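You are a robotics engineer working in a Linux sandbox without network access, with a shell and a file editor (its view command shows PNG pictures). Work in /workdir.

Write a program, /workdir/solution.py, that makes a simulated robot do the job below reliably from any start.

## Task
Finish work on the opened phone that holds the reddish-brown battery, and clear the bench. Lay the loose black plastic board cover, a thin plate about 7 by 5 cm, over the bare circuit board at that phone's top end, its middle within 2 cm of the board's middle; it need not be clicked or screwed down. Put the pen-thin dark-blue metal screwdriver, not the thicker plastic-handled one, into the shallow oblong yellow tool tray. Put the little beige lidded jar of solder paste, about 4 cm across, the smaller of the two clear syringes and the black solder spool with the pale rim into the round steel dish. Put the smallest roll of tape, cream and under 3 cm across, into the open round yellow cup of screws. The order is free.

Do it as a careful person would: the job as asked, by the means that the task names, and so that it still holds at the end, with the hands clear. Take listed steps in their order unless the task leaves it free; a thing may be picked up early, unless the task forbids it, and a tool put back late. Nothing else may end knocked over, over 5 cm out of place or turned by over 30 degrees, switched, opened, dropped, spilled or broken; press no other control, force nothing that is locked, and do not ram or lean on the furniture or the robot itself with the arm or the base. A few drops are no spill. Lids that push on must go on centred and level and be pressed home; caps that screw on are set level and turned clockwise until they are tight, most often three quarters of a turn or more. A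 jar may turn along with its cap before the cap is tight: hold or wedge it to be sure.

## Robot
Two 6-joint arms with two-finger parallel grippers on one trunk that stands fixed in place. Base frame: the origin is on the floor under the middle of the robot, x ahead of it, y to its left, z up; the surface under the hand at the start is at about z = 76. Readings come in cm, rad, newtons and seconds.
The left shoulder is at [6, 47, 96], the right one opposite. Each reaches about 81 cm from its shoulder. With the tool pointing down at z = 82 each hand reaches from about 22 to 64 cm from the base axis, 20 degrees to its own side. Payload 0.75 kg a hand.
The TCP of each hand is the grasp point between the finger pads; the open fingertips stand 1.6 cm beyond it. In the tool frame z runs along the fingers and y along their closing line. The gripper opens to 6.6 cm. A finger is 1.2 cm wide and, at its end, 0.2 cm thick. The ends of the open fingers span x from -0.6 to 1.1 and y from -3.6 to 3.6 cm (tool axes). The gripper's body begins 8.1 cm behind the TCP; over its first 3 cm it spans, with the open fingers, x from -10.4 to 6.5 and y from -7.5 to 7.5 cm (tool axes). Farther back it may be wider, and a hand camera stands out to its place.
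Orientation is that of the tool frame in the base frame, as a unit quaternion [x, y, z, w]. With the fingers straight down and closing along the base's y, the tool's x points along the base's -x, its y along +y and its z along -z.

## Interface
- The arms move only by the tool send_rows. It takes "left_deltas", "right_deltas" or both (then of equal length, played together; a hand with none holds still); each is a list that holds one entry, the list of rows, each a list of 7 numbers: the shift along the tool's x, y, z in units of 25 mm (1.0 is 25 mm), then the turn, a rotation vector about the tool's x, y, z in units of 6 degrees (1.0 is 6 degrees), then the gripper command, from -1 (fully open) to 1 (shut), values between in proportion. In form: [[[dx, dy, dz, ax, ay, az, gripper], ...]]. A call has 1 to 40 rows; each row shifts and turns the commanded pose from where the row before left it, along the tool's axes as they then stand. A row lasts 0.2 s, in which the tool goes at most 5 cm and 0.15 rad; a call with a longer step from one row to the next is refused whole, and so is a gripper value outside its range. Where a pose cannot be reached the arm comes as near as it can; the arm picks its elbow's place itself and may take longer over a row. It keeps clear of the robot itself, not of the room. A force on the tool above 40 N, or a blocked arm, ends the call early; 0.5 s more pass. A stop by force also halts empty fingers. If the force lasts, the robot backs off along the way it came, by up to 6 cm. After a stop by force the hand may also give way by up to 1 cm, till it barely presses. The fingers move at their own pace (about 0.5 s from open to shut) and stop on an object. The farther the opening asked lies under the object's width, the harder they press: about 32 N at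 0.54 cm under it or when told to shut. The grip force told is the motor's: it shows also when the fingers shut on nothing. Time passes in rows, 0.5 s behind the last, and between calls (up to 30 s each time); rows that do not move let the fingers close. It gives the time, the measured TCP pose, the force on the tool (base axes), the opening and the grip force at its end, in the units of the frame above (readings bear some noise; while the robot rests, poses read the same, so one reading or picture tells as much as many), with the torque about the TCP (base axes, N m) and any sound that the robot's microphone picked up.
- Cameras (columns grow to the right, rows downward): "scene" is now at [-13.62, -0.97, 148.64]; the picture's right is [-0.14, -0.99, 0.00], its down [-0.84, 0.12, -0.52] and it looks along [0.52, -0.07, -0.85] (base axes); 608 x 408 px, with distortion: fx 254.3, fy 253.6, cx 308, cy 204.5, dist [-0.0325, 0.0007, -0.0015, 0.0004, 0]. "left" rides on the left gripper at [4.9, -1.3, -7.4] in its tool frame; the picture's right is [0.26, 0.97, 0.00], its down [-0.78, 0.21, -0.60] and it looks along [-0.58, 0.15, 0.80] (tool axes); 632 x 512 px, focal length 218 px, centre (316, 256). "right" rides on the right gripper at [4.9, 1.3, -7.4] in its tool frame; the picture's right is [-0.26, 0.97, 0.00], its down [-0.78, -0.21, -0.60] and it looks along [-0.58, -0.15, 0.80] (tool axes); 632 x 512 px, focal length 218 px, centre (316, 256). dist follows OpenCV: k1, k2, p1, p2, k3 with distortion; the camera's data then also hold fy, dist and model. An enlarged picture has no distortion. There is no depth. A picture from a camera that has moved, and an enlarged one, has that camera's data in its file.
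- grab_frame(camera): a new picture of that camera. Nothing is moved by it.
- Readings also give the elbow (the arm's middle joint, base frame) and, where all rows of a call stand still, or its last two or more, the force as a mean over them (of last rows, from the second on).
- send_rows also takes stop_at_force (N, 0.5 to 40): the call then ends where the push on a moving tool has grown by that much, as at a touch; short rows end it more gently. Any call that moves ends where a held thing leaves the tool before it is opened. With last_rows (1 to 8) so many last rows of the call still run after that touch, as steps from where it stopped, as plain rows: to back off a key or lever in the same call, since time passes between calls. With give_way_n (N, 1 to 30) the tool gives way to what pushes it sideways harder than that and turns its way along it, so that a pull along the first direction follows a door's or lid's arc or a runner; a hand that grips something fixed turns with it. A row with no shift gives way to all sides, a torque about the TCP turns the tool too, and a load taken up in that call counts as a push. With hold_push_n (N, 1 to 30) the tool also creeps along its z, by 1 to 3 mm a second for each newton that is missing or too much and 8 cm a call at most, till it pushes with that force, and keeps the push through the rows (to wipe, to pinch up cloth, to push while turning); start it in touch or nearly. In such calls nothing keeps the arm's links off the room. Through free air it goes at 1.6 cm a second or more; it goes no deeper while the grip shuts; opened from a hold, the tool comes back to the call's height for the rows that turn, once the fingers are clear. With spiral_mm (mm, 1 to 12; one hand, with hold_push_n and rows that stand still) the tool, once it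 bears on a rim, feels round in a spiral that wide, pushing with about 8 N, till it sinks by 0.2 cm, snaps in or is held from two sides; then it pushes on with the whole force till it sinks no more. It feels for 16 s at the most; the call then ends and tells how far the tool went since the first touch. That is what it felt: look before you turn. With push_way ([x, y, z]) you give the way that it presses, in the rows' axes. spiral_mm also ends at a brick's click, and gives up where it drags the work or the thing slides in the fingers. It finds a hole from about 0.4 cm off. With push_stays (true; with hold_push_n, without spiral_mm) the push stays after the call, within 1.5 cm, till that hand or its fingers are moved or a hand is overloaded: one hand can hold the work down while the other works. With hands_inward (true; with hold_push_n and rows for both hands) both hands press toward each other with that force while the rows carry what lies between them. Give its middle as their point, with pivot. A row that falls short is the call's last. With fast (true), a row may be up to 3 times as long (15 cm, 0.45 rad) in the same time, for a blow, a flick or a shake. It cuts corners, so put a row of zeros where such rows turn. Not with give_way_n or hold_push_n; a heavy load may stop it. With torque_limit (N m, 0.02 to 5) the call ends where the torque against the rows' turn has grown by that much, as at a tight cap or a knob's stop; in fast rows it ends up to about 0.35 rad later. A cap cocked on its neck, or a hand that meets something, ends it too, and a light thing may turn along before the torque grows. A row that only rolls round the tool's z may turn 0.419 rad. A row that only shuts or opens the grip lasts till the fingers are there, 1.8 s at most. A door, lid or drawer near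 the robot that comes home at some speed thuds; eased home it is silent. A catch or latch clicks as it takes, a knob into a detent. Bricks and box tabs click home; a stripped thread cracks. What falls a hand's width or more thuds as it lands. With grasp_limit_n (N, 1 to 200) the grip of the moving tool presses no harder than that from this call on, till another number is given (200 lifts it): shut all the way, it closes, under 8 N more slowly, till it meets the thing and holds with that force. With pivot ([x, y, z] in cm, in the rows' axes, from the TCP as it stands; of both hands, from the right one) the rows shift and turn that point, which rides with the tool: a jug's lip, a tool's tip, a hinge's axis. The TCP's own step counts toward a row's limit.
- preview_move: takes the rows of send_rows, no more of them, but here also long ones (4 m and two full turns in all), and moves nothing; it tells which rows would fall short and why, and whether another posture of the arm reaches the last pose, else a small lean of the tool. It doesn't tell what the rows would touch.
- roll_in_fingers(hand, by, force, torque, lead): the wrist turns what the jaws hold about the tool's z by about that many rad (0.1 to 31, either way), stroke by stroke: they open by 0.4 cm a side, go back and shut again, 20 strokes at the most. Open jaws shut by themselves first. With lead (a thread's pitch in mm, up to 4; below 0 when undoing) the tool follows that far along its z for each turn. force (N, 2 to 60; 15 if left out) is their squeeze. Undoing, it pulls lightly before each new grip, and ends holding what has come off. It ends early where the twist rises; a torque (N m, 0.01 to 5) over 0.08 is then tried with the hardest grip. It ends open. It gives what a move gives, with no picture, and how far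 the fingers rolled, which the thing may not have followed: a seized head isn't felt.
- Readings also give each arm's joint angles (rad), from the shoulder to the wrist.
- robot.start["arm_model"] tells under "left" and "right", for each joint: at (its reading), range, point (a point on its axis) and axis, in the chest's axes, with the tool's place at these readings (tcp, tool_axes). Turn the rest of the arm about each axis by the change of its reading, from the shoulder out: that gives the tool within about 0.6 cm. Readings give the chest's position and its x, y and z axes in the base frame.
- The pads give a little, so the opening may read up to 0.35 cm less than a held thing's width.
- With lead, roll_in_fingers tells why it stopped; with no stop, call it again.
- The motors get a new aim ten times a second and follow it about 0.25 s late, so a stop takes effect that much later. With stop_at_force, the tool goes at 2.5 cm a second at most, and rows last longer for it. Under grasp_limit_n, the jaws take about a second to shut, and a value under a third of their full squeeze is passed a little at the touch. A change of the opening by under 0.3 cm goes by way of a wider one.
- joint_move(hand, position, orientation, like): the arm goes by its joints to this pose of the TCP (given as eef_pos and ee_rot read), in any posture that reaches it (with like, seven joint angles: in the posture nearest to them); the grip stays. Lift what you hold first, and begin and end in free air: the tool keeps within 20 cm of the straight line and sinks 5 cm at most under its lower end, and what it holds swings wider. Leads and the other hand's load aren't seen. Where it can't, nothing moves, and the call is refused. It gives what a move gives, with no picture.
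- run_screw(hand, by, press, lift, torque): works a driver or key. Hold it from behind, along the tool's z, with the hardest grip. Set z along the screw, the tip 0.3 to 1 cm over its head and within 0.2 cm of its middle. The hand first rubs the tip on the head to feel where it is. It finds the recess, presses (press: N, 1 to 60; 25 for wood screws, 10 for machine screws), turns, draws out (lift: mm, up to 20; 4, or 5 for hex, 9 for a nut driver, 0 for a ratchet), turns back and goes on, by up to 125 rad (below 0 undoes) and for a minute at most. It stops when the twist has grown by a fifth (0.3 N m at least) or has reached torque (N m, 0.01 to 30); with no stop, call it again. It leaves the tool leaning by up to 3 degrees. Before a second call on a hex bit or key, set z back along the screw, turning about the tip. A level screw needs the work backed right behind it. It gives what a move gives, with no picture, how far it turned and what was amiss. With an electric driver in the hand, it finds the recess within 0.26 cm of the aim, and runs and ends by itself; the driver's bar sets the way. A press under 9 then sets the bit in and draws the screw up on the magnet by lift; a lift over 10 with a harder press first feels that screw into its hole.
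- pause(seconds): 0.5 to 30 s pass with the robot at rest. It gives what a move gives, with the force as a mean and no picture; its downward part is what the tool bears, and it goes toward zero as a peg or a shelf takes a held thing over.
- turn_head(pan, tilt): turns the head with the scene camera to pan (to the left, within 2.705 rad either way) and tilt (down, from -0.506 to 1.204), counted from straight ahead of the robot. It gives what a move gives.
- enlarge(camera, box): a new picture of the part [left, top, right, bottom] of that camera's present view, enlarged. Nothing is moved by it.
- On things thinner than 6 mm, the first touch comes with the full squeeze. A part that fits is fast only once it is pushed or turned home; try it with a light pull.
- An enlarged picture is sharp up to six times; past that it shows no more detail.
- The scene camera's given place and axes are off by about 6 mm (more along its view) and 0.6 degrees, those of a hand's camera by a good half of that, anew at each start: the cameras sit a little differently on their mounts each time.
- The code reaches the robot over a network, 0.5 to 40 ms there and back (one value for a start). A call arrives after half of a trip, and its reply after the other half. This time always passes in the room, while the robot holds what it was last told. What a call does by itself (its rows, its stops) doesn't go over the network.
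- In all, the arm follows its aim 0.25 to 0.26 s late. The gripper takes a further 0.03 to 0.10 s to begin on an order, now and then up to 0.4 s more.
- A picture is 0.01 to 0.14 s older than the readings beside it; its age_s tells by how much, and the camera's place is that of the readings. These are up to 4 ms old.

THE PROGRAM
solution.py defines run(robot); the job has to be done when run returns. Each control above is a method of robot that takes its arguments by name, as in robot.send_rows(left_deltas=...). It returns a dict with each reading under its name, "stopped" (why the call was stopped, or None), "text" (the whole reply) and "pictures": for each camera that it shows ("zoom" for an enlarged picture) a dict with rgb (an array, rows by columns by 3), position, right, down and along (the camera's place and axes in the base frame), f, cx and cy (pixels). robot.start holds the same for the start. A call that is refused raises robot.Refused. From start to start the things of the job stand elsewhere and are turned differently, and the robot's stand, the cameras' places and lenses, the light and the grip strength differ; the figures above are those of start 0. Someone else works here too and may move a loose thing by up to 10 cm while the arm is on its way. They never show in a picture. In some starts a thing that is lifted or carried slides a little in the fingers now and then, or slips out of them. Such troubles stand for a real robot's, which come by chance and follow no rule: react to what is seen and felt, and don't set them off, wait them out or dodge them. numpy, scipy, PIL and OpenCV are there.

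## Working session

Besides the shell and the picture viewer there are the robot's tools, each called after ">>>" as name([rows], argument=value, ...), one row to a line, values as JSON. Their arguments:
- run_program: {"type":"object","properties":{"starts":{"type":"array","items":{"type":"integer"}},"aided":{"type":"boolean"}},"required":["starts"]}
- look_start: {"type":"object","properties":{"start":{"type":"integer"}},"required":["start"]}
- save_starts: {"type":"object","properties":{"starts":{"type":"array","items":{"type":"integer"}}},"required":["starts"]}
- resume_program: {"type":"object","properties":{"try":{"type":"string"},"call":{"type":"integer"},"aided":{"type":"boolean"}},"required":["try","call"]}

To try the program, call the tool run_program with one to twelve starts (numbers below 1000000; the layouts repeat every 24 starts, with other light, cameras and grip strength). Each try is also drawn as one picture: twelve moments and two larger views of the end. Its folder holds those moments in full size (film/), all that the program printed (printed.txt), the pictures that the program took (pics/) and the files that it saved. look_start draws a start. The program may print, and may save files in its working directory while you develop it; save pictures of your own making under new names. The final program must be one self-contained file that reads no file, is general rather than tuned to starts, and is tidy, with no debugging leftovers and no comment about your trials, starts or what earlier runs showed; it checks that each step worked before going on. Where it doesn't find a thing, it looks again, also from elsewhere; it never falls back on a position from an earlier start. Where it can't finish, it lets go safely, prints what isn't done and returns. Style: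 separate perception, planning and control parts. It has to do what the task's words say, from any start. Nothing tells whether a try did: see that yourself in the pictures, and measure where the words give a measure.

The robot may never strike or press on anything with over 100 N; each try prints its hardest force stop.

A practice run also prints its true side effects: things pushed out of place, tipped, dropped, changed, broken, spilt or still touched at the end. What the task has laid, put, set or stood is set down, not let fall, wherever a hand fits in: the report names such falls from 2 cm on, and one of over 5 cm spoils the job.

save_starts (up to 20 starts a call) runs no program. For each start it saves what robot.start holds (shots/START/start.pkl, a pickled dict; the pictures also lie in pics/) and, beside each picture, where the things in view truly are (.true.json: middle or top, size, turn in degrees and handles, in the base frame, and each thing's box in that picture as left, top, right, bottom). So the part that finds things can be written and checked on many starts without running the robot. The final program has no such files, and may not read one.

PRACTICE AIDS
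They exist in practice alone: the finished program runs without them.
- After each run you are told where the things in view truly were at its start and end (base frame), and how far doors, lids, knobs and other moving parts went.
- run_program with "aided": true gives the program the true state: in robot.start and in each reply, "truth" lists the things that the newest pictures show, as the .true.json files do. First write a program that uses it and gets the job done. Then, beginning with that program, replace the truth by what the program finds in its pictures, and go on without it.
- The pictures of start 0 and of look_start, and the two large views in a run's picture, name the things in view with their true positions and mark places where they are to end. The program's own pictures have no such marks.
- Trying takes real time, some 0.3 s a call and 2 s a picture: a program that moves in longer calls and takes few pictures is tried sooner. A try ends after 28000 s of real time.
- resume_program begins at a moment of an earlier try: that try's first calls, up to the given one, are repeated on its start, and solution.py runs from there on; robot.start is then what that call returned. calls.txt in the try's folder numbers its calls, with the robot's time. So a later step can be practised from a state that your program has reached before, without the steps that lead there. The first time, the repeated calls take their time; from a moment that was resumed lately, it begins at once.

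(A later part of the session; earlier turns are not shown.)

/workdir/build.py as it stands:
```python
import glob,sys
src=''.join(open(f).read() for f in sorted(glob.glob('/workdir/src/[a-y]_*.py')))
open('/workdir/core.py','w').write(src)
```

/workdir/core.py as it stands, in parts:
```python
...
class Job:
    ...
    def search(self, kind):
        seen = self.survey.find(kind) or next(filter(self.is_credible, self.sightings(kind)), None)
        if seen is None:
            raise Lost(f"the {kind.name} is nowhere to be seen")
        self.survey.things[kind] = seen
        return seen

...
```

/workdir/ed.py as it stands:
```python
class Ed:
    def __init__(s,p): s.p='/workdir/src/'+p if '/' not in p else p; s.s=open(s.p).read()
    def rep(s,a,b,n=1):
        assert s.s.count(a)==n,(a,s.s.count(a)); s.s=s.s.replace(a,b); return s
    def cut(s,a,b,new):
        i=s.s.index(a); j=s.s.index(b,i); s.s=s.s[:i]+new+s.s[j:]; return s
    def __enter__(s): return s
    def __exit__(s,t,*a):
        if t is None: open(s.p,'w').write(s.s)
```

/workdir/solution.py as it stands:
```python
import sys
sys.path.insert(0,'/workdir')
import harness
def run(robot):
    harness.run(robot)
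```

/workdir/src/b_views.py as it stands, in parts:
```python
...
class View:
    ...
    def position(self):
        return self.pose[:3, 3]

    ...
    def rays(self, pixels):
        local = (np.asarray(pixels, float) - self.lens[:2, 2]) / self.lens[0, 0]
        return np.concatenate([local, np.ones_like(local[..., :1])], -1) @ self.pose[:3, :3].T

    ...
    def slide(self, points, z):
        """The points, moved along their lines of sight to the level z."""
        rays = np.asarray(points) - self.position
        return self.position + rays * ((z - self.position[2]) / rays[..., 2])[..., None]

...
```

```bash
cd /workdir && awk 'length>100' core.py; python3 - <<'E'
import ast,re,collections
src=open('core.py').read(); tree=ast.parse(src)
names=collections.Counter(re.findall(r'[A-Za-z_]\w*',src))
defs=set()
for n in ast.walk(tree):
    if isinstance(n,(ast.FunctionDef,ast.ClassDef)): defs.add(n.name)
    elif isinstance(n,ast.Name) and isinstance(n.ctx,ast.Store): defs.add(n.id)
    elif isinstance(n,ast.Attribute) and isinstance(n.ctx,ast.Store): defs.add(n.attr)
    elif isinstance(n,ast.alias): defs.add(n.asname or n.name)
print('once:',[d for d in defs if names[d]==1])
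for f in ast.walk(tree):
    if isinstance(f,ast.FunctionDef):
        st={n.id for n in ast.walk(f) if isinstance(n,ast.Name) and isinstance(n.ctx,ast.Store)}|{a.arg for a in f.args.args}
        ld={n.id for n in ast.walk(f) if isinstance(n,ast.Name) and isinstance(n.ctx,ast.Load)}
        u=st-ld-{'_','self','cls'}
        if u: print(f.name,u)
print([l for l in src.splitlines() if re.search(r'\b(open\(|print\(|truth|start \d|trial run|debug|TODO)',l)])
E
grep -nE "#" core.py | grep -v "# ====" | sed 's/.*#/#/' | cut -c1-110; cat src/b_views.py
```

```text
once: []
['            print(f"Not done: the {kind.name} to the {TARGETS[kind].name} ({why}).")', '            print("All six things are in their places.")', '        print(f"The work had to end: {trouble}.")']
# the part that the hands can reach
# the fingers point down and close along y
# Geometry
# Perception: pictures, top views and stereo
# Perception: colours and edges
# The darker third of the bench's wood, in the light that all colours below are given for.
# Perception: what the things look like
# height of the face that shows from above
# (area, colour, weight); under 0 where the face lacks the colour
# the edges that show
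# the least turn that leaves it the same; 0 if it is round
# of a rod that lies on its side; 0 for all else
# the lowest score of a true sighting
# the same for its edges alone, in a hand's view
# A drum that has fallen may lie on its side, with its top towards +x, or be overturned.
# how high the floors of the deep vessels lie
# Perception: finding things
# a rod shows its flanks, and all the rim of the end facing the eye
# so that pitching doesn't turn it in the eye's view
# each patch with a map of the signs for and against it
# Perception: the hand cameras
# What a hand camera sees of the finger on the tool's +y side when the fingers are shut:
# up its outer edge to the tip, along the tip, and back down its inner edge.
# Planning: the arms and the space round them
# how far the finger tips stand beyond the TCP
# the tool x of the middle of the pads
# Balls (x, y, z, radius) in the tool frame that cover the hand behind its fingers.
# The robot's own base plate: its front edge and its top.
# Planning: grasps, resting places and ways
# each as (x, z), the best one first
# of the hand as it grips, in degrees
# of the thing as it is let go
# in the phone's frame
# how far over the board the cover is let go, so that the tips clear the rim
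# how far over a thing the hand stops to look
# how far over all below a thing is carried
# the lowest z for the finger tips
# if there is no free place
# the loose end of its wire needs room to the wall
# The fingers fit only part of the way into the cup.
# the way climbs early, on a ramp
# Control: the arms and the cameras
# cm a row
# About how far a command must lead each joint to make it turn against its friction.
# Turns of the joints that are too small to be worth making.
# How much of what a joint lacks after a move is learnt; an elbow near straight scatters widely.
# the friction is taken up before the hand sets off
# joint readings, each with the tool's true pose
# Control: bringing one thing to its place
# the thing's pose in the tool frame, once it is held
# the thing where it was set down
# the planned pose that the hand is making for
# so thin that the tips must press on what it lies on
# Fingers that have opened against a vessel's wall would take it along.
# The job
# The syringe may lean on the spool, and the screwdriver may lie against the tape.
# How high over its target's underside the middle of a thing may end.
# From where the head and the hands look for a thing that the usual survey doesn't show.
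# tool poses at which a try has failed
# things that were set down in their targets, each with its target then
# perhaps by a stray of the stereo matching
# ======================================================================================
# Perception: pictures, top views and stereo
# ======================================================================================

class Grid:
    """A level raster. Its rows run along the heading `angle`, its columns to the left."""

    def __init__(self, centre, half_size, step, angle=0.0):
        self.step = step
        self.shape = tuple(2 * int(round(half / step)) + 1 for half in half_size)
        axes = step * np.column_stack([heading(angle + np.pi / 2)[:2], heading(angle)[:2]])
        middle = (np.array(self.shape[::-1]) - 1) / 2
        self.matrix = np.eye(3)
        self.matrix[:2, :2] = axes
        self.matrix[:2, 2] = np.asarray(centre[:2]) - axes @ middle

    def points(self, cells, z=BENCH_Z):
        """Base-frame points of (column, row) cells."""
        flat = np.asarray(cells, float) @ self.matrix[:2, :2].T + self.matrix[:2, 2]
        return np.concatenate([flat, np.broadcast_to(z, flat.shape[:-1])[..., None]], -1)

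    def cells(self, points):
        back = np.linalg.inv(self.matrix)
        return np.asarray(points)[..., :2] @ back[:2, :2].T + back[:2, 2]

    def all_points(self, z=BENCH_Z):
        return self.points(np.moveaxis(np.indices(self.shape)[::-1], 0, -1), z)

    def sample(self, layer, points):
        """The layer's values in the cells nearest to the points."""
        cells = np.rint(self.cells(points)).astype(int)
        return layer[np.clip(cells[..., 1], 0, self.shape[0] - 1),
                     np.clip(cells[..., 0], 0, self.shape[1] - 1)]


@dataclass(frozen=True, eq=False)
class View:
    """A picture with its pinhole camera; `free` marks the pixels that show the room."""
    rgb: np.ndarray
    lens: np.ndarray
    pose: np.ndarray
    free: np.ndarray

    @classmethod
    def of(cls, picture):
        lens = np.array([[picture["f"], 0, picture["cx"] - 0.5],
                         [0, picture["f"], picture["cy"] - 0.5], [0, 0, 1]])
        axes = np.column_stack([picture[name] for name in ("right", "down", "along")])
        pose = pose_of(picture["position"], Rotation.from_matrix(axes).as_matrix())
        rgb = np.ascontiguousarray(picture["rgb"], np.uint8)
        return cls(rgb, lens, pose, np.full(rgb.shape[:2], 255, np.uint8))

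    @classmethod
    def mosaic(cls, tiles):
        """One view out of enlargements that were taken from the same place."""
        focal = min(tile.lens[0, 0] for tile in tiles)
        lens = np.diag([focal, focal, 1.0])
        corners = np.vstack([
            np.array([[0, 0, 1], [*tile.free.shape[::-1], 1]]) @ (lens @ np.linalg.inv(tile.lens)).T
            for tile in tiles])[:, :2]
        lens[:2, 2] = -corners.min(0)
        size = tuple(np.ptp(corners, axis=0).astype(int))
        rgb, free = np.zeros((size[1], size[0], 3), np.uint8), np.zeros(size[::-1], np.uint8)
        for tile in tiles:
            warp = (lens @ tile.pose[:3, :3].T @ tiles[0].pose[:3, :3] @ np.linalg.inv(tile.lens))
            inside = cv2.warpPerspective(tile.free, warp, size)
            inside = cv2.erode(inside, np.ones((5, 5), np.uint8)) == 255
            rgb[inside] = cv2.warpPerspective(tile.rgb, warp, size, flags=cv2.INTER_CUBIC)[inside]
            free[inside] = 255
        return cls(rgb, lens, tiles[0].pose, free)

    @property
    def position(self):
        return self.pose[:3, 3]

    def at(self, pose):
        return replace(self, pose=pose)

    def nudged(self, step):
        return self.at(self.pose @ pose_of(step[:3], turn(step[3:])))

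    def project(self, points):
        local = carry(inverse(self.pose), points) @ self.lens.T
        return local[..., :2] / np.maximum(local[..., 2:], 1e-3)

    def shows(self, points):
        columns, rows = np.rint(self.project(points)).astype(int).T
        height, width = self.free.shape
        inside = (columns >= 0) & (columns < width) & (rows >= 0) & (rows < height)
        return inside & (self.free[rows * inside, columns * inside] > 0)

    def without(self, points):
        """The view with the body masked that the points span."""
        free = self.free.copy()
        cv2.fillConvexPoly(free, cv2.convexHull(np.rint(self.project(points)).astype(np.int32)), 0)
        return replace(self, free=free)

    def rays(self, pixels):
        local = (np.asarray(pixels, float) - self.lens[:2, 2]) / self.lens[0, 0]
        return np.concatenate([local, np.ones_like(local[..., :1])], -1) @ self.pose[:3, :3].T

    def hit(self, pixels, z=BENCH_Z):
        """Where the pixels' rays meet the level z."""
        rays = self.rays(pixels)
        return self.position + rays * ((z - self.position[2]) / rays[..., 2])[..., None]

    def slide(self, points, z):
        """The points, moved along their lines of sight to the level z."""
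        rays = np.asarray(points) - self.position
        return self.position + rays * ((z - self.position[2]) / rays[..., 2])[..., None]

    def top_view(self, grid, z=BENCH_Z):
        """The picture laid on the level z, and the cells that it covers."""
        lift = np.vstack([grid.matrix[:2], [0, 0, z]]) - np.outer(self.position, [0, 0, 1])
        warp = self.lens @ self.pose[:3, :3].T @ lift
        rows, columns = grid.shape
        middle = grid.points([columns / 2, rows / 2], z)
        scale = grid.step * self.lens[0, 0] / np.linalg.norm(middle - self.position)
        rgb = cv2.GaussianBlur(self.rgb, (0, 0), 0.35 * scale) if scale > 1.5 else self.rgb
        flags = cv2.INTER_LINEAR | cv2.WARP_INVERSE_MAP
        seen = cv2.warpPerspective(self.free, warp, (columns, rows), flags=flags) == 255
        depth = warp[2, 0] * np.arange(columns) + warp[2, 1] * np.arange(rows)[:, None] + warp[2, 2]
        return cv2.warpPerspective(rgb, warp, (columns, rows), flags=flags), seen & (depth > 0)


def texture(rgb, fine=0.7, coarse=4.0):
    """The picture's detail, freed of its light and shade and evened in contrast."""
    grey = np.log(cv2.cvtColor(rgb, cv2.COLOR_RGB2GRAY).astype(np.float32) + 12)
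    detail = cv2.GaussianBlur(grey, (0, 0), fine) - cv2.GaussianBlur(grey, (0, 0), coarse)
    return detail / np.sqrt(cv2.GaussianBlur(detail * detail, (0, 0), coarse) + 0.02 ** 2)


def peak_of(scores):
    """(column, row) of the highest score, to a fraction of a cell; None on the border."""
    column, row = cv2.minMaxLoc(scores)[3]
    if not (0 < row < scores.shape[0] - 1 and 0 < column < scores.shape[1] - 1):
        return None
    near = scores[row - 1:row + 2, column - 1:column + 2].astype(float)
    slope = np.array([near[1, 2] - near[1, 0], near[2, 1] - near[0, 1]]) / 2
    mixed = (near[2, 2] + near[0, 0] - near[0, 2] - near[2, 0]) / 4
    bend = np.array([[near[1, 0] + near[1, 2] - 2 * near[1, 1], mixed],
                     [mixed, near[0, 1] + near[2, 1] - 2 * near[1, 1]]])
    if np.linalg.eigvalsh(bend)[1] > -1e-6:
        return None
    return np.array([column, row]) - np.clip(np.linalg.solve(bend, slope), -1, 1)


def match_patches(first, second, grid, half, reach, stride, least=0.55):
    """Bench-level points where two views show the same patch of texture."""
    (one, seen_one), (other, seen_other) = first.top_view(grid), second.top_view(grid)
    one, other = texture(one), texture(other)
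    window = np.ones((2 * half + 1, 2 * half + 1), np.uint8)
    usable = cv2.erode((seen_one & seen_other).astype(np.uint8), window)
    usable &= cv2.cornerMinEigenVal(one, 2 * half + 1) > 0.004
    edge = half + reach
    pairs = []
    for row in range(edge, grid.shape[0] - edge, stride):
        for column in range(edge, grid.shape[1] - edge, stride):
            if not usable[row, column]:
                continue
            scores = cv2.matchTemplate(
                other[row - edge:row + edge + 1, column - edge:column + edge + 1],
                one[row - half:row + half + 1, column - half:column + half + 1],
                cv2.TM_CCOEFF_NORMED)
            peak = peak_of(scores) if scores.max() > least else None
            if peak is not None:
                pairs.append([(column, row), peak + (column - reach, row - reach)])
    points = grid.points(np.reshape(pairs, (-1, 2, 2)))
    return points[:, 0], points[:, 1]


def robust_fit(misfit, spread, scales, start=None, below=1.0):
    """Parameters near zero (within `spread`) that make most rows of misfit() small.

    Rows larger than the scale count ever less; negative entries may be `below` times as large.
    """
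    guess = np.zeros(len(spread)) if start is None else start.copy()
    for scale in scales:
        for _ in range(3):
            errors = misfit(guess)
            slopes = np.stack([(misfit(guess + step) - errors).ravel()
                               for step in np.diag(spread) * 1e-3], 1) * 1e3
            size = np.sum(np.where(errors < 0, errors / below, errors) ** 2, 1) / scale ** 2
            weights = np.repeat((1 + size) ** -2 / scale ** 2, errors.shape[1])
            normal = slopes.T @ (slopes * weights[:, None]) + np.eye(len(spread))
            pull = slopes.T @ (weights * errors.ravel()) + guess / spread
            guess = guess - spread * np.linalg.solve(normal, pull)
    return guess


def pair_misfit(left, right, pixels_left, pixels_right):
    """How far matched rays miss each other on the bench: across and along the baseline."""
    gap = right.hit(pixels_right) - left.hit(pixels_left)
    along = unit(left.position - right.position)
    return gap @ np.column_stack([np.cross(UP, along), along])


def calibrate_head(pairs):
    """The head camera's error on its mount, as a step along its own axes.

    Each pair of views is from one tilt and two pans, and there are two tilts. A pair's rays must
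    meet, and for the bare bench they must meet at its level; much lies above that, nothing below.
    """
    spread, error = np.array([0.5, 0.5, 0.9, 0.007, 0.007, 0.007]), np.zeros(6)
    for step, reach, stride, scales in ((0.16, 14, 12, (0.5, 0.2, 0.1, 0.05)),
                                        (0.07, 5, 16, (0.05, 0.03, 0.02, 0.02))):
        grid, matches = Grid(BENCH_MIDDLE, BENCH_HALF, step), []
        for pair in pairs:
            left, right = (view.nudged(error) for view in pair)
            here, there = match_patches(left, right, grid, 9, reach, stride)
            matches.append((left.project(here), right.project(there)))
        if sum(len(pixels) for pixels, _ in matches) < 200:
            raise Trouble("the head camera's views of the bench do not match")

        def misfit(trial):
            return np.concatenate([pair_misfit(left.nudged(trial), right.nudged(trial), *pixels)
                                   for (left, right), pixels in zip(pairs, matches)])

        error = robust_fit(misfit, spread, scales, error, below=np.array([1.0, 3.0]))
    return error


def disparities(left, right, least, count):
    """By how many columns each pixel lies further left in the right picture; NaN if unsure.

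    Each picture is given as its pixels and the mask of those that show something.
    """
    margin = count + max(least, 0)
    pictures = [np.pad(np.clip(128 + 45 * texture(rgb, 0.6, 6.0), 0, 255).astype(np.uint8),
                       ((0, 0), (margin, 8))) for rgb, _ in (left, right)]
    matcher = cv2.StereoSGBM_create(
        minDisparity=least, numDisparities=count, blockSize=5, P1=400, P2=3200, disp12MaxDiff=1,
        preFilterCap=63, uniquenessRatio=12, speckleWindowSize=120, speckleRange=1)
    shift = (matcher.compute(*pictures)[:, margin:-8] / 16).astype(np.float32)
    seen_left, seen_right = (cv2.erode(seen.astype(np.uint8), np.ones((17, 17), np.uint8))
                             for _, seen in (left, right))
    sure = (shift >= least) & (seen_left > 0)
    one, other = texture(left[0]), texture(right[0])
    rows, columns = np.indices(shift.shape, np.float32)

    def mean(layer):
        return cv2.GaussianBlur(layer, (0, 0), 2.5)

    slope = cv2.Sobel(one, cv2.CV_32F, 1, 0, scale=1 / 8)
    for _ in range(2):
        moved = cv2.remap(other, columns - shift, rows, cv2.INTER_CUBIC)
        aim = shift * slope * slope + (moved - one) * slope
        better = mean(aim * sure) / (mean(slope * slope * sure) + 1e-6)
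        shift = np.where(np.abs(better - shift) < 0.7, better, shift)
    moved = cv2.remap(other, columns - shift, rows, cv2.INTER_CUBIC)
    sure &= cv2.remap(seen_right, columns - shift, rows, cv2.INTER_NEAREST) > 0
    sure &= mean(one * moved) > 0.7 * np.sqrt(mean(one * one) * mean(moved * moved))
    sure &= mean(slope * slope) > 0.004
    return np.where(sure, shift, np.nan)


def bench_heights(left, right, grid, highest=22.0):
    """Height over the bench of what each cell of the left top view shows; NaN if unsure.

    The grid's columns must run along the line from the right camera to the left one.
    """
    base, above = np.linalg.norm(left.position - right.position), left.position[2] - BENCH_Z
    count = 16 * int(np.ceil((base * highest / (above - highest) / grid.step + 4) / 16))
    mirrored = [[np.ascontiguousarray(layer[:, ::-1]) for layer in view.top_view(grid)]
                for view in (left, right)]
    shift = disparities(*mirrored, -3, count)[:, ::-1] * grid.step
    return above * shift / (base + shift)


def room_points(left, right, focal=560.0, nearest=35.0, farthest=140.0):
    """The points of the room that two views agree on."""
    base = np.linalg.norm(right.position - left.position)
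    across = unit(right.position - left.position)
    down = unit(np.cross(left.pose[:3, 2] + right.pose[:3, 2], across))
    axes = np.column_stack([across, down, np.cross(across, down)])
    size = int(1.7 * focal), int(1.5 * focal)
    lens = np.array([[focal, 0, size[0] / 2], [0, focal, size[1] / 2], [0, 0, 1]])
    pictures = []
    for view in (left, right):
        warp = lens @ axes.T @ view.pose[:3, :3] @ np.linalg.inv(view.lens)
        pictures.append((cv2.warpPerspective(view.rgb, warp, size),
                         cv2.warpPerspective(view.free, warp, size) == 255))
    least = int(focal * base / farthest)
    shift = disparities(*pictures, least, 16 * int((focal * base / nearest - least) / 16 + 1))
    rows, columns = np.nonzero(np.isfinite(shift))
    rays = np.column_stack([columns, rows, np.ones(len(rows))]) @ (axes @ np.linalg.inv(lens)).T
    return left.position + rays * (focal * base / shift[rows, columns])[:, None]


def without_strays(points, cell, least):
    """The points that have at least so many others in the cells round them."""
    cells = np.floor((points - points.min(0)) / cell).astype(int)
    counts = np.zeros(cells.max(0) + 1, np.float32)
    np.add.at(counts, tuple(cells.T), 1)
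    near = 27 * ndimage.uniform_filter(counts, 3, mode="constant")
    return points[(near[tuple(cells.T)] >= least) & (counts[tuple(cells.T)] >= least / 10)]
```

```bash
cd /workdir && python3 - <<'E'
from ed import Ed
with Ed('b_views.py') as e:
    e.rep('''        rays = self.rays(pixels)
        return self.position + rays * ((z - self.position[2]) / rays[..., 2])[..., None]
''','''        return self.slide(self.position + self.rays(pixels), z)
''')
E
python3 build.py && rm -rf src_old8 && cp -r src src_old8 && cp core.py solution.py && python3 -c "import solution; print(solution.run)" && md5sum solution.py && ls runs | sed 's/.*start//' | sort -n | uniq | tail -25 | tr '\n' ' '
```

```text
<function run at 0x7f0c0cd884a0>
ff841b4f858b94101b9489a69719b941  solution.py
98 99 102 105 108 111 114 117 120 123 127 130 133 143 147 150 151 152 153 154 155 156 157 158 167 
```

>>> run_program(starts=[170,171,172,173,175,176])

```text
start 170: the program ran to its end; ended at 380 s after 272 calls; force stops 0; side effects: none; picture: runs/038_start170/film.png
truly, at the start (base frame, cm): board cover middle [30.0, 4.0, 76.1], turned -90.0 degrees; opened phone middle [38.8, 10.8, 76.4], turned -125.0 degrees; solder paste jar middle [26.5, 12.0, 77.4], turned -90.0 degrees; steel dish middle [27.8, -5.7, 77.8], turned 94.0 degrees; precision screwdriver middle [40.2, 0.4, 76.5], turned 68.0 degrees; tool tray middle [41.8, -8.6, 76.7], turned -90.0 degrees; small syringe middle [50.8, 0.3, 77.5], turned -88.0 degrees; solder spool middle [54.6, 0.9, 77.5], turned -90.0 degrees; small tape roll middle [36.4, 0.3, 76.5], turned -89.0 degrees; screw cup middle [41.2, 23.7, 77.7], turned -90.0 degrees; neckband pod middle [33.1, 31.0, 102.9], turned 138.0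 degrees; earbud middle [37.0, 29.8, 104.9], turned -92.0 degrees; earbud wire middle [36.9, 30.0, 110.2]; lid middle [39.2, -15.7, 80.5], turned 75.0 degrees; flux tub middle [39.2, -15.7, 79.4], turned 75.0 degrees; open charger box middle [45.0, -24.0, 83.1], turned -98.0 degrees
truly, at the end (base frame, cm): board cover middle [42.7, 7.2, 76.8], turned -125.0 degrees; opened phone middle [38.8, 10.8, 76.4], turned -125.0 degrees; solder paste jar middle [27.6, -7.9, 77.8], turned -66.0 degrees; steel dish middle [27.9, -5.4, 77.8], turned 92.0 degrees; precision screwdriver middle [41.3, -9.0, 77.1], turned 127.0 degrees; tool tray middle [41.8, -8.6, 76.7], turned -90.0 degrees; small syringe middle [26.0, -4.1, 76.9], turned -21.0 degrees; solder spool middle [28.0, -3.7, 77.9], turned -56.0 degrees; small tape roll middle [41.6, 23.6, 77.1], turned -17.0 degrees; screw cup middle [41.2, 23.6, 77.7], turned -90.0 degrees; neckband pod middle [33.1, 31.0, 102.9], turned 138.0 degrees; earbud middle [37.0, 29.8, 104.9], turned -92.0 degrees; iron cord middle [26.2, -21.4, 75.6]; soldering iron middle [31.2, -38.4, 78.6], turned -110.0 degrees; charging cable middle [40.8, 34.0, 104.4]; lid middle [27.6, -7.9, 78.9], turned -66.0 degrees
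truly, parts that move: station power switch turns from 12 (shut) to -12 (open) degrees: 12 at the start, 12 to 12 on the way, 12 at the end; syringe plunger slides from 0 (shut) to 25 (open) mm: -0 at the start, -0 to 0.7 on the way, 0.6 at the end; right bench drawer slides from 0 (shut) to 277 (open) mm: 0 at the start, 0 to 0 on the way, 0 at the end; phone power key slides from 0 (shut) to 1 (open) mm: -0 at the start, -0 to -0 on the way, -0 at the end
All six things are in their places.

start 171: the program ran to its end; ended at 341 s after 245 calls; force stops 0; side effects: none; picture: runs/038_start171/film.png
truly, at the start (base frame, cm): board cover middle [30.0, -6.0, 76.1], turned -90.0 degrees; opened phone middle [38.8, 0.8, 76.4], turned -125.0 degrees; solder paste jar middle [26.5, 2.0, 77.4], turned -90.0 degrees; steel dish middle [27.2, -15.4, 77.8], turned 0.0 degrees; precision screwdriver middle [40.2, -9.6, 76.5], turned 68.0 degrees; tool tray middle [41.8, -18.6, 76.7], turned -90.0 degrees; solder spool middle [54.6, -9.1, 77.5], turned -90.0 degrees; small tape roll middle [36.4, -9.7, 76.5], turned -89.0 degrees; screw cup middle [41.2, 13.7, 77.7], turned -90.0 degrees; neckband pod middle [33.1, 21.0, 102.9], turned 138.0 degrees; charging cable middle [40.8, 24.0, 104.4]; neckband earphones middle [34.2, 20.7, 118.6]; charging cable middle [47.1, 22.2, 107.0]; charging cable middle [47.0, 21.3, 109.8]; phone plug middle [45.5, 21.3, 91.8], turned 116.0 degrees; charging cable middle [47.9, 23.1, 104.8]
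truly, at the end (base frame, cm): board cover middle [42.8, -2.3, 76.8], turned -125.0 degrees; opened phone middle [38.8, 0.8, 76.4], turned -125.0 degrees; solder paste jar middle [25.3, -14.6, 77.8], turned -86.0 degrees; steel dish middle [27.7, -15.1, 77.8], turned 2.0 degrees; precision screwdriver middle [41.5, -18.9, 77.2], turned 127.0 degrees; tool tray middle [41.8, -18.6, 76.7], turned -90.0 degrees; small syringe middle [28.1, -17.3, 76.8], turned -94.0 degrees; solder spool middle [29.2, -14.1, 77.9], turned -127.0 degrees; small tape roll middle [41.1, 13.2, 77.1], turned -133.0 degrees; screw cup middle [41.2, 13.6, 77.7], turned -90.0 degrees; neckband pod middle [33.1, 21.0, 102.9], turned 138.0 degrees; earbud middle [37.0, 19.8, 104.9], turned -92.0 degrees; neckband earphones middle [34.2, 20.7, 118.6]; earbud wire middle [36.9, 20.0, 110.2]; lid middle [25.3, -14.6, 78.9], turned -86.0 degrees; neckband pod middle [36.8, 20.0, 117.2], turned -180.0 degrees
truly, parts that move: tweezer leg turns from 0 (shut) to 2 (open) degrees: -0 at the start, -0 to -0 on the way, -0 at the end; tweezer leg turns from 0 (shut) to 2 (open) degrees: -0 at the start, -0 to -0 on the way, -0 at the end; tweezer leg turns from 0 (shut) to 2 (open) degrees: -0 at the start, -0 to -0 on the way, -0 at the end; syringe plunger slides from 0 (shut) to 25 (open) mm: -0 at the start, -0 to -0 on the way, 0 at the end; right bench drawer slides from 0 (shut) to 277 (open) mm: 0 at the start, 0 to 0 on the way, 0 at the end
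All six things are in their places.

start 172: the program ran to its end; ended at 338 s after 249 calls; force stops 0; side effects: none; picture: runs/038_start172/film.png
truly, at the start (base frame, cm): board cover middle [30.0, 4.0, 76.1], turned -90.0 degrees; opened phone middle [38.8, 10.8, 76.4], turned -125.0 degrees; solder paste jar middle [26.5, 12.0, 77.4], turned -90.0 degrees; steel dish middle [27.9, -8.0, 77.8], turned 88.0 degrees; precision screwdriver middle [40.2, 0.4, 76.5], turned 68.0 degrees; tool tray middle [41.8, -8.6, 76.7], turned -90.0 degrees; solder spool middle [54.6, 0.9, 77.5], turned -90.0 degrees; small tape roll middle [36.4, 0.3, 76.5], turned -89.0 degrees; screw cup middle [41.2, 23.7, 77.7], turned -90.0 degrees; lid middle [39.2, -15.7, 80.5], turned 75.0 degrees; earbud wire middle [36.9, 30.0, 110.2]; neckband pod middle [33.1, 31.0, 102.9], turned 138.0 degrees; earbud middle [37.0, 29.8, 104.9], turned -92.0 degrees; flux tub middle [39.2, -15.7, 79.4], turned 75.0 degrees; neckband earphones middle [34.2, 30.7, 118.6]; plastic clip middle [38.0, -11.2, 76.5], turned -10.0 degrees
truly, at the end (base frame, cm): board cover middle [42.7, 7.1, 76.8], turned -125.0 degrees; opened phone middle [38.8, 10.8, 76.4], turned -125.0 degrees; solder paste jar middle [30.1, -7.7, 77.8], turned -162.0 degrees; steel dish middle [27.8, -7.8, 77.8], turned 88.0 degrees; precision screwdriver middle [41.7, -8.5, 77.2], turned 127.0 degrees; tool tray middle [41.8, -8.6, 76.7], turned -90.0 degrees; small syringe middle [28.1, -10.1, 76.9], turned -94.0 degrees; solder spool middle [25.7, -7.4, 77.9], turned 20.0 degrees; small tape roll middle [41.7, 23.3, 76.9], turned -33.0 degrees; screw cup middle [41.2, 23.6, 77.7], turned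 -90.0 degrees; neckband pod middle [33.1, 31.0, 102.9], turned 138.0 degrees; earbud middle [37.0, 29.8, 104.9], turned -92.0 degrees; neckband earphones middle [34.2, 30.7, 118.6]; earbud wire middle [36.9, 30.0, 110.2]; iron cord middle [26.2, -21.4, 75.6]; soldering iron middle [31.2, -38.4, 78.6], turned -110.0 degrees
truly, parts that move: heat dial turns from -110 (shut) to 110 (open) degrees: -110 at the start, -110 to -110 on the way, -110 at the end; right bench drawer slides from 0 (shut) to 277 (open) mm: 0 at the start, 0 to 0 on the way, 0 at the end; phone power key slides from 0 (shut) to 1 (open) mm: -0 at the start, -0 to -0 on the way, -0 at the end; syringe plunger slides from 0 (shut) to 25 (open) mm: -0 at the start, -0 to -0 on the way, -0 at the end
All six things are in their places.

start 173: the program ran to its end; ended at 338 s after 246 calls; force stops 0; side effects: none; picture: runs/038_start173/film.png
truly, at the start (base frame, cm): board cover middle [30.0, 4.0, 76.1], turned -90.0 degrees; opened phone middle [38.8, 10.8, 76.4], turned -125.0 degrees; solder paste jar middle [26.5, 12.0, 77.4], turned -90.0 degrees; steel dish middle [28.1, -6.3, 77.8], turned -177.0 degrees; precision screwdriver middle [40.2, 0.4, 76.5], turned 68.0 degrees; tool tray middle [41.8, -8.6, 76.7], turned -90.0 degrees; small syringe middle [50.8, 0.3, 77.5], turned -88.0 degrees; solder spool middle [54.6, 0.9, 77.5], turned -90.0 degrees; small tape roll middle [36.4, 0.4, 76.5], turned -89.0 degrees; screw cup middle [41.2, 23.7, 77.7], turned -90.0 degrees; earbud wire middle [36.9, 30.0, 110.2]; earbud middle [37.0, 29.8, 104.9], turned -92.0 degrees; neckband pod middle [36.8, 30.0, 117.2], turned -180.0 degrees; neckband earphones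 middle [34.2, 30.7, 118.6]; neckband pod middle [33.1, 31.1, 102.9], turned 138.0 degrees; lid middle [39.2, -15.7, 80.5], turned 75.0 degrees
truly, at the end (base frame, cm): board cover middle [42.5, 7.3, 76.8], turned -125.0 degrees; opened phone middle [38.8, 10.8, 76.4], turned -125.0 degrees; solder paste jar middle [26.6, -5.8, 77.8], turned -18.0 degrees; steel dish middle [29.0, -5.9, 77.8], turned -178.0 degrees; precision screwdriver middle [41.6, -8.7, 77.2], turned 126.0 degrees; tool tray middle [41.8, -8.6, 76.7], turned -90.0 degrees; small syringe middle [30.2, -4.1, 76.8], turned -106.0 degrees; solder spool middle [30.8, -6.7, 77.9], turned -162.0 degrees; small tape roll middle [41.2, 23.7, 76.9], turned -30.0 degrees; screw cup middle [41.2, 23.7, 77.7], turned -90.0 degrees; neckband pod middle [33.1, 31.1, 102.9], turned 138.0 degrees; earbud middle [37.0, 29.8, 104.9], turned -92.0 degrees; earbud wire middle [36.9, 30.0, 110.2]; neckband earphones middle [34.2, 30.7, 118.6]; neckband pod middle [36.8, 30.0, 117.2], turned -180.0 degrees; iron cord middle [26.2, -21.3, 75.6]
truly, parts that move: syringe plunger slides from 0 (shut) to 25 (open) mm: -0 at the start, -0 to -0 on the way, 0 at the end; right bench drawer slides from 0 (shut) to 277 (open) mm: 0 at the start, 0 to 0 on the way, 0 at the end; phone power key slides from 0 (shut) to 1 (open) mm: -0 at the start, -0 to -0 on the way, -0 at the end
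All six things are in their places.

start 175: the program ran to its end; ended at 330 s after 244 calls; force stops 0; side effects: none; picture: runs/038_start175/film.png
truly, at the start (base frame, cm): board cover middle [30.0, -1.0, 76.1], turned -90.0 degrees; opened phone middle [38.8, 5.8, 76.4], turned -125.0 degrees; solder paste jar middle [26.5, 7.0, 77.4], turned -90.0 degrees; steel dish middle [27.2, -12.6, 77.8], turned -90.0 degrees; precision screwdriver middle [40.2, -4.6, 76.5], turned 68.0 degrees; tool tray middle [41.8, -13.6, 76.7], turned -90.0 degrees; solder spool middle [54.6, -4.1, 77.5], turned -90.0 degrees; small tape roll middle [36.4, -4.7, 76.5], turned -89.0 degrees; screw cup middle [41.2, 18.7, 77.7], turned -90.0 degrees; neckband pod middle [33.1, 26.0, 102.9], turned 138.0 degrees; earbud middle [37.0, 24.8, 104.9], turned -92.0 degrees; charging cable middle [40.8, 29.0, 104.4]; lid middle [26.5, 7.0, 78.5], turned -90.0 degrees; charging cable middle [47.1, 27.2, 107.0]; charging cable middle [47.9, 28.1, 104.8]; 5000 mAh phone battery middle [37.5, 6.7, 76.7], turned -125.0 degrees
truly, at the end (base frame, cm): board cover middle [42.7, 2.4, 76.8], turned -125.0 degrees; opened phone middle [38.8, 5.8, 76.4], turned -125.0 degrees; solder paste jar middle [29.9, -13.0, 77.8], turned -163.0 degrees; steel dish middle [27.4, -12.8, 77.8], turned -100.0 degrees; precision screwdriver middle [41.7, -13.8, 77.2], turned 126.0 degrees; tool tray middle [41.8, -13.6, 76.7], turned -90.0 degrees; small syringe middle [27.2, -15.2, 76.8], turned -107.0 degrees; solder spool middle [25.8, -12.2, 77.9], turned -6.0 degrees; small tape roll middle [41.7, 19.7, 76.9], turned -22.0 degrees; screw cup middle [41.2, 18.7, 77.7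], turned -90.0 degrees; neckband pod middle [33.1, 26.0, 102.9], turned 138.0 degrees; earbud middle [37.0, 24.8, 104.9], turned -92.0 degrees; neckband earphones middle [34.2, 25.7, 118.6]; earbud wire middle [36.9, 25.0, 110.2]; neckband pod middle [36.8, 25.0, 117.2], turned -180.0 degrees; iron cord middle [26.2, -26.4, 75.6]
truly, parts that move: heat dial turns from -110 (shut) to 110 (open) degrees: -110 at the start, -110 to -110 on the way, -110 at the end; syringe plunger slides from 0 (shut) to 25 (open) mm: -0 at the start, -0 to -0 on the way, 0 at the end; right bench drawer slides from 0 (shut) to 277 (open) mm: 0 at the start, 0 to 0 on the way, 0 at the end
All six things are in their places.

start 176: the program ran to its end; ended at 364 s after 267 calls; force stops 0; side effects: none; picture: runs/038_start176/film.png
truly, at the start (base frame, cm): board cover middle [30.0, -1.0, 76.1], turned -90.0 degrees; opened phone middle [38.8, 5.8, 76.4], turned -125.0 degrees; solder paste jar middle [26.5, 7.0, 77.4], turned -90.0 degrees; steel dish middle [28.3, -11.0, 77.8], turned 97.0 degrees; precision screwdriver middle [40.2, -4.6, 76.5], turned 68.0 degrees; tool tray middle [41.8, -13.6, 76.7], turned -90.0 degrees; small syringe middle [50.8, -4.7, 77.5], turned -88.0 degrees; solder spool middle [54.6, -4.1, 77.5], turned -90.0 degrees; small tape roll middle [36.4, -4.7, 76.5], turned -89.0 degrees; screw cup middle [41.2, 18.7, 77.7], turned -90.0 degrees; earbud middle [37.0, 24.8, 104.9], turned -92.0 degrees; neckband pod middle [33.1, 26.0, 102.9], turned 138.0 degrees; earbud wire middle [36.9, 25.0, 110.2]; neckband pod middle [36.8, 25.0, 117.2], turned -180.0 degrees; charging cable middle [40.8, 29.0, 104.4]; neckband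 earphones middle [34.2, 25.7, 118.6]
truly, at the end (base frame, cm): board cover middle [43.1, 2.5, 76.7], turned -125.0 degrees; opened phone middle [39.0, 6.0, 76.4], turned -124.0 degrees; solder paste jar middle [26.6, -10.3, 77.8], turned -39.0 degrees; steel dish middle [29.1, -10.8, 77.8], turned 91.0 degrees; precision screwdriver middle [41.4, -13.9, 77.1], turned 127.0 degrees; tool tray middle [41.8, -13.6, 76.7], turned -90.0 degrees; small syringe middle [29.3, -12.8, 76.8], turned -94.0 degrees; solder spool middle [30.0, -9.6, 77.9], turned -87.0 degrees; small tape roll middle [41.4, 18.7, 76.9], turned -18.0 degrees; screw cup middle [41.2, 18.7, 77.7], turned -90.0 degrees; neckband pod middle [33.1, 26.0, 102.9], turned 138.0 degrees; earbud middle [37.0, 24.8, 104.9], turned -92.0 degrees; iron cord middle [26.2, -26.4, 75.6]; lid middle [26.6, -10.3, 78.9], turned -39.0 degrees; charging cable middle [40.8, 29.0, 104.4]; syringe plunger middle [27.9, -12.7, 76.9], slid to 0.0 (shut 0.0, open 2.5)
truly, parts that move: syringe plunger slides from 0 (shut) to 25 (open) mm: -0 at the start, -0 to -0 on the way, 0 at the end; right bench drawer slides from 0 (shut) to 277 (open) mm: 0 at the start, 0 to 0 on the way, 0 at the end
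All six things are in their places.
```

```bash
cd /workdir && cat > t65.py <<'E'
import sys,re,glob
for r in sys.argv[1:]:
    d=glob.glob(f'runs/*_start{r}')[-1]; L=[l.split() for l in open(d+'/calls.txt') if l[0].isdigit()]
    s=''.join({'send_rows':'m','grab_frame':'g','turn_head':'H','enlarge':'','joint_move':'J'}[l[3]] for l in L)
    print(d,re.sub('(Hg)+',' | ',s),[l for l in L if len(l)>4][:3])
E
python3 t65.py 170 171 172 173 175 176; head -3 runs/038_start170/calls.txt; ls runs/038_start170 runs/038_start170/pics | head -30; ls runs/038_start170/pics | wc -l
```

```text
runs/038_start170 JmgmgmgmJmgmgmgm | mmgmgmmmmmmgmmmmmmmgm | mmgmgmmmmmmmgmmmmmmmmgm | mmgmgmmmmmmgmmmmmmmmgm | mmgmgmmmmmmgm | mmgmgmmmmmmmgmmmmmmmgm | mmgmgmmmmmmmgmmmmmmmgm | mmgmgmmmmmgmmmmmmgm |  []
runs/038_start171 JmgmgmgmJmgmgmgm | mmgmgmmmmmmgmmmmmmgm | mmgmgmmmmmmgmmmmmmgm | mmgmgmmmmmmgmmmmmmgm | mmgmgmmmmmmgmmmmmmmgm | mmgmgmmmmmmmmgmmmmmmmgm | mmgmgmmmmmmmgmmmmmmmmgm |  []
runs/038_start172 JmgmgmgmJmgmgmgm | mmgmgmmmmmmgmmmmmmgm | mmgmgmmmmmmgmmmmmmmmgm | mmgmgmmmmmmgmmmmmmmmgm | mmgmgmmmmmmmgmmmmmmmmmgm | mmgmgmmmmmmgmmmmmmgm | mmgmgmmmmmmmgmmmmmmmmgm |  []
runs/038_start173 JmgmgmgmJmgmgmgm | mmgmgmmmmmmmmgmmmmmmgm | mmgmgmmmmmmgmmmmmmmgm | mmgmgmmmmmmgmmmmmmmmgm | mmgmgmmmmmmgmmmmmmgm | mmgmgmmmmmmgmmmmmmmgm | mmgmgmmmmmmmgmmmmmmmgm |  []
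runs/038_start175 JmgmgmgmJmgmgmgm | mmgmgmmmmmmgmmmmmmgm | mmgmgmmmmmmmmgmmmmmmmgm | mmgmgmmmmmmgmmmmmmgm | mmgmgmmmmmmmmgmmmmmmmmgm | mmgmgmmmmmmgmmmmmmgm | mmgmgmmmmmgmmmmmmgm |  []
runs/038_start176 JmgmgmgmJmgmgmgm | mmgmgmmmmmmgmmmmmmgm | mmgmgmmmmmmmgmmmmmmmmgm | mmgmgmmmmmmgmmmmmgm | mmgmgmgm | mmgmgmmmmmmmmmgmmmmmmmgm | mmgmgmmmmmgmmmmmmmgm | mmgmgmmmmmmmmgmmmmmmmgm |  []
1 0.8 s joint_move
2 1.7 s send_rows
3 1.7 s grab_frame
runs/038_start170:
calls.txt
film
film.png
pics
printed.txt
solution.py

runs/038_start170/pics:
000_left.json
000_left.png
000_right.json
000_right.png
000_scene.json
000_scene.png
003_left.json
003_left.png
005_left.json
005_left.png
007_left.json
007_left.png
012_right.json
012_right.png
014_right.json
014_right.png
016_right.json
016_right.png
020_scene.json
020_scene.png
021_zoom.json
262
```

View /workdir/runs/038_start170/film.png

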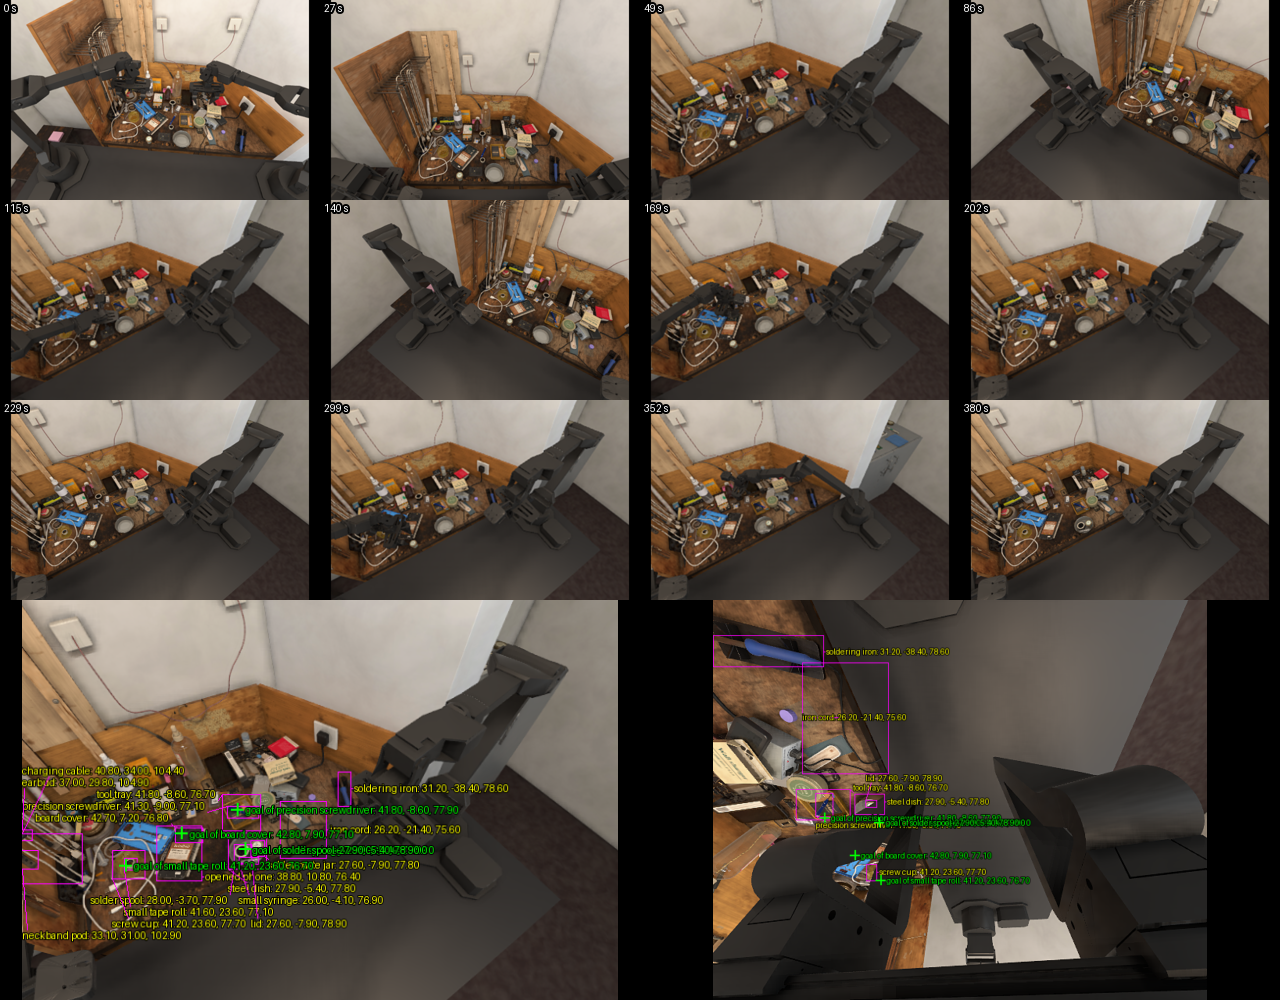

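```bash
cd /workdir && cat > t66.py <<'E'
import sys,glob,cv2,numpy as np
def hands(r):
    d=glob.glob(f'runs/*_start{r}')[-1]; return sorted(glob.glob(d+'/pics/*_left.png')+glob.glob(d+'/pics/*_right.png'))
ims=[]
for a in sys.argv[1:]:
    r,lo,hi=a.split(':')
    for p in hands(r):
        n=int(p.split('/')[-1][:3])
        if int(lo)<=n<=int(hi):
            im=cv2.imread(p)[90:390,150:480]; im=cv2.resize((255*(im/255.)**.75).astype(np.uint8),None,fx=1.25,fy=1.25); cv2.putText(im,f'{r}:{n}',(5,22),0,0.7,(0,255,255),2); ims.append(im)
while len(ims)%4: ims.append(0*ims[0])
cv2.imwrite('v/a.png',np.vstack([np.hstack(ims[i:i+4]) for i in range(0,len(ims),4)]))
E
python3 t66.py 170:140:200 176:138:190; sed -n '143,160p' runs/038_start170/calls.txt | tr '\n' ';'
```

```text
143 189.3 s turn_head;144 189.3 s grab_frame;145 189.4 s enlarge;146 189.4 s enlarge;147 189.4 s enlarge;148 189.5 s enlarge;149 202.1 s send_rows;150 208.3 s send_rows;151 208.3 s grab_frame;152 210.4 s send_rows;153 210.4 s grab_frame;154 211.6 s send_rows;155 212.9 s send_rows;156 213.9 s send_rows;157 215.0 s send_rows;158 216.6 s send_rows;159 218.7 s send_rows;160 218.8 s grab_frame;
```

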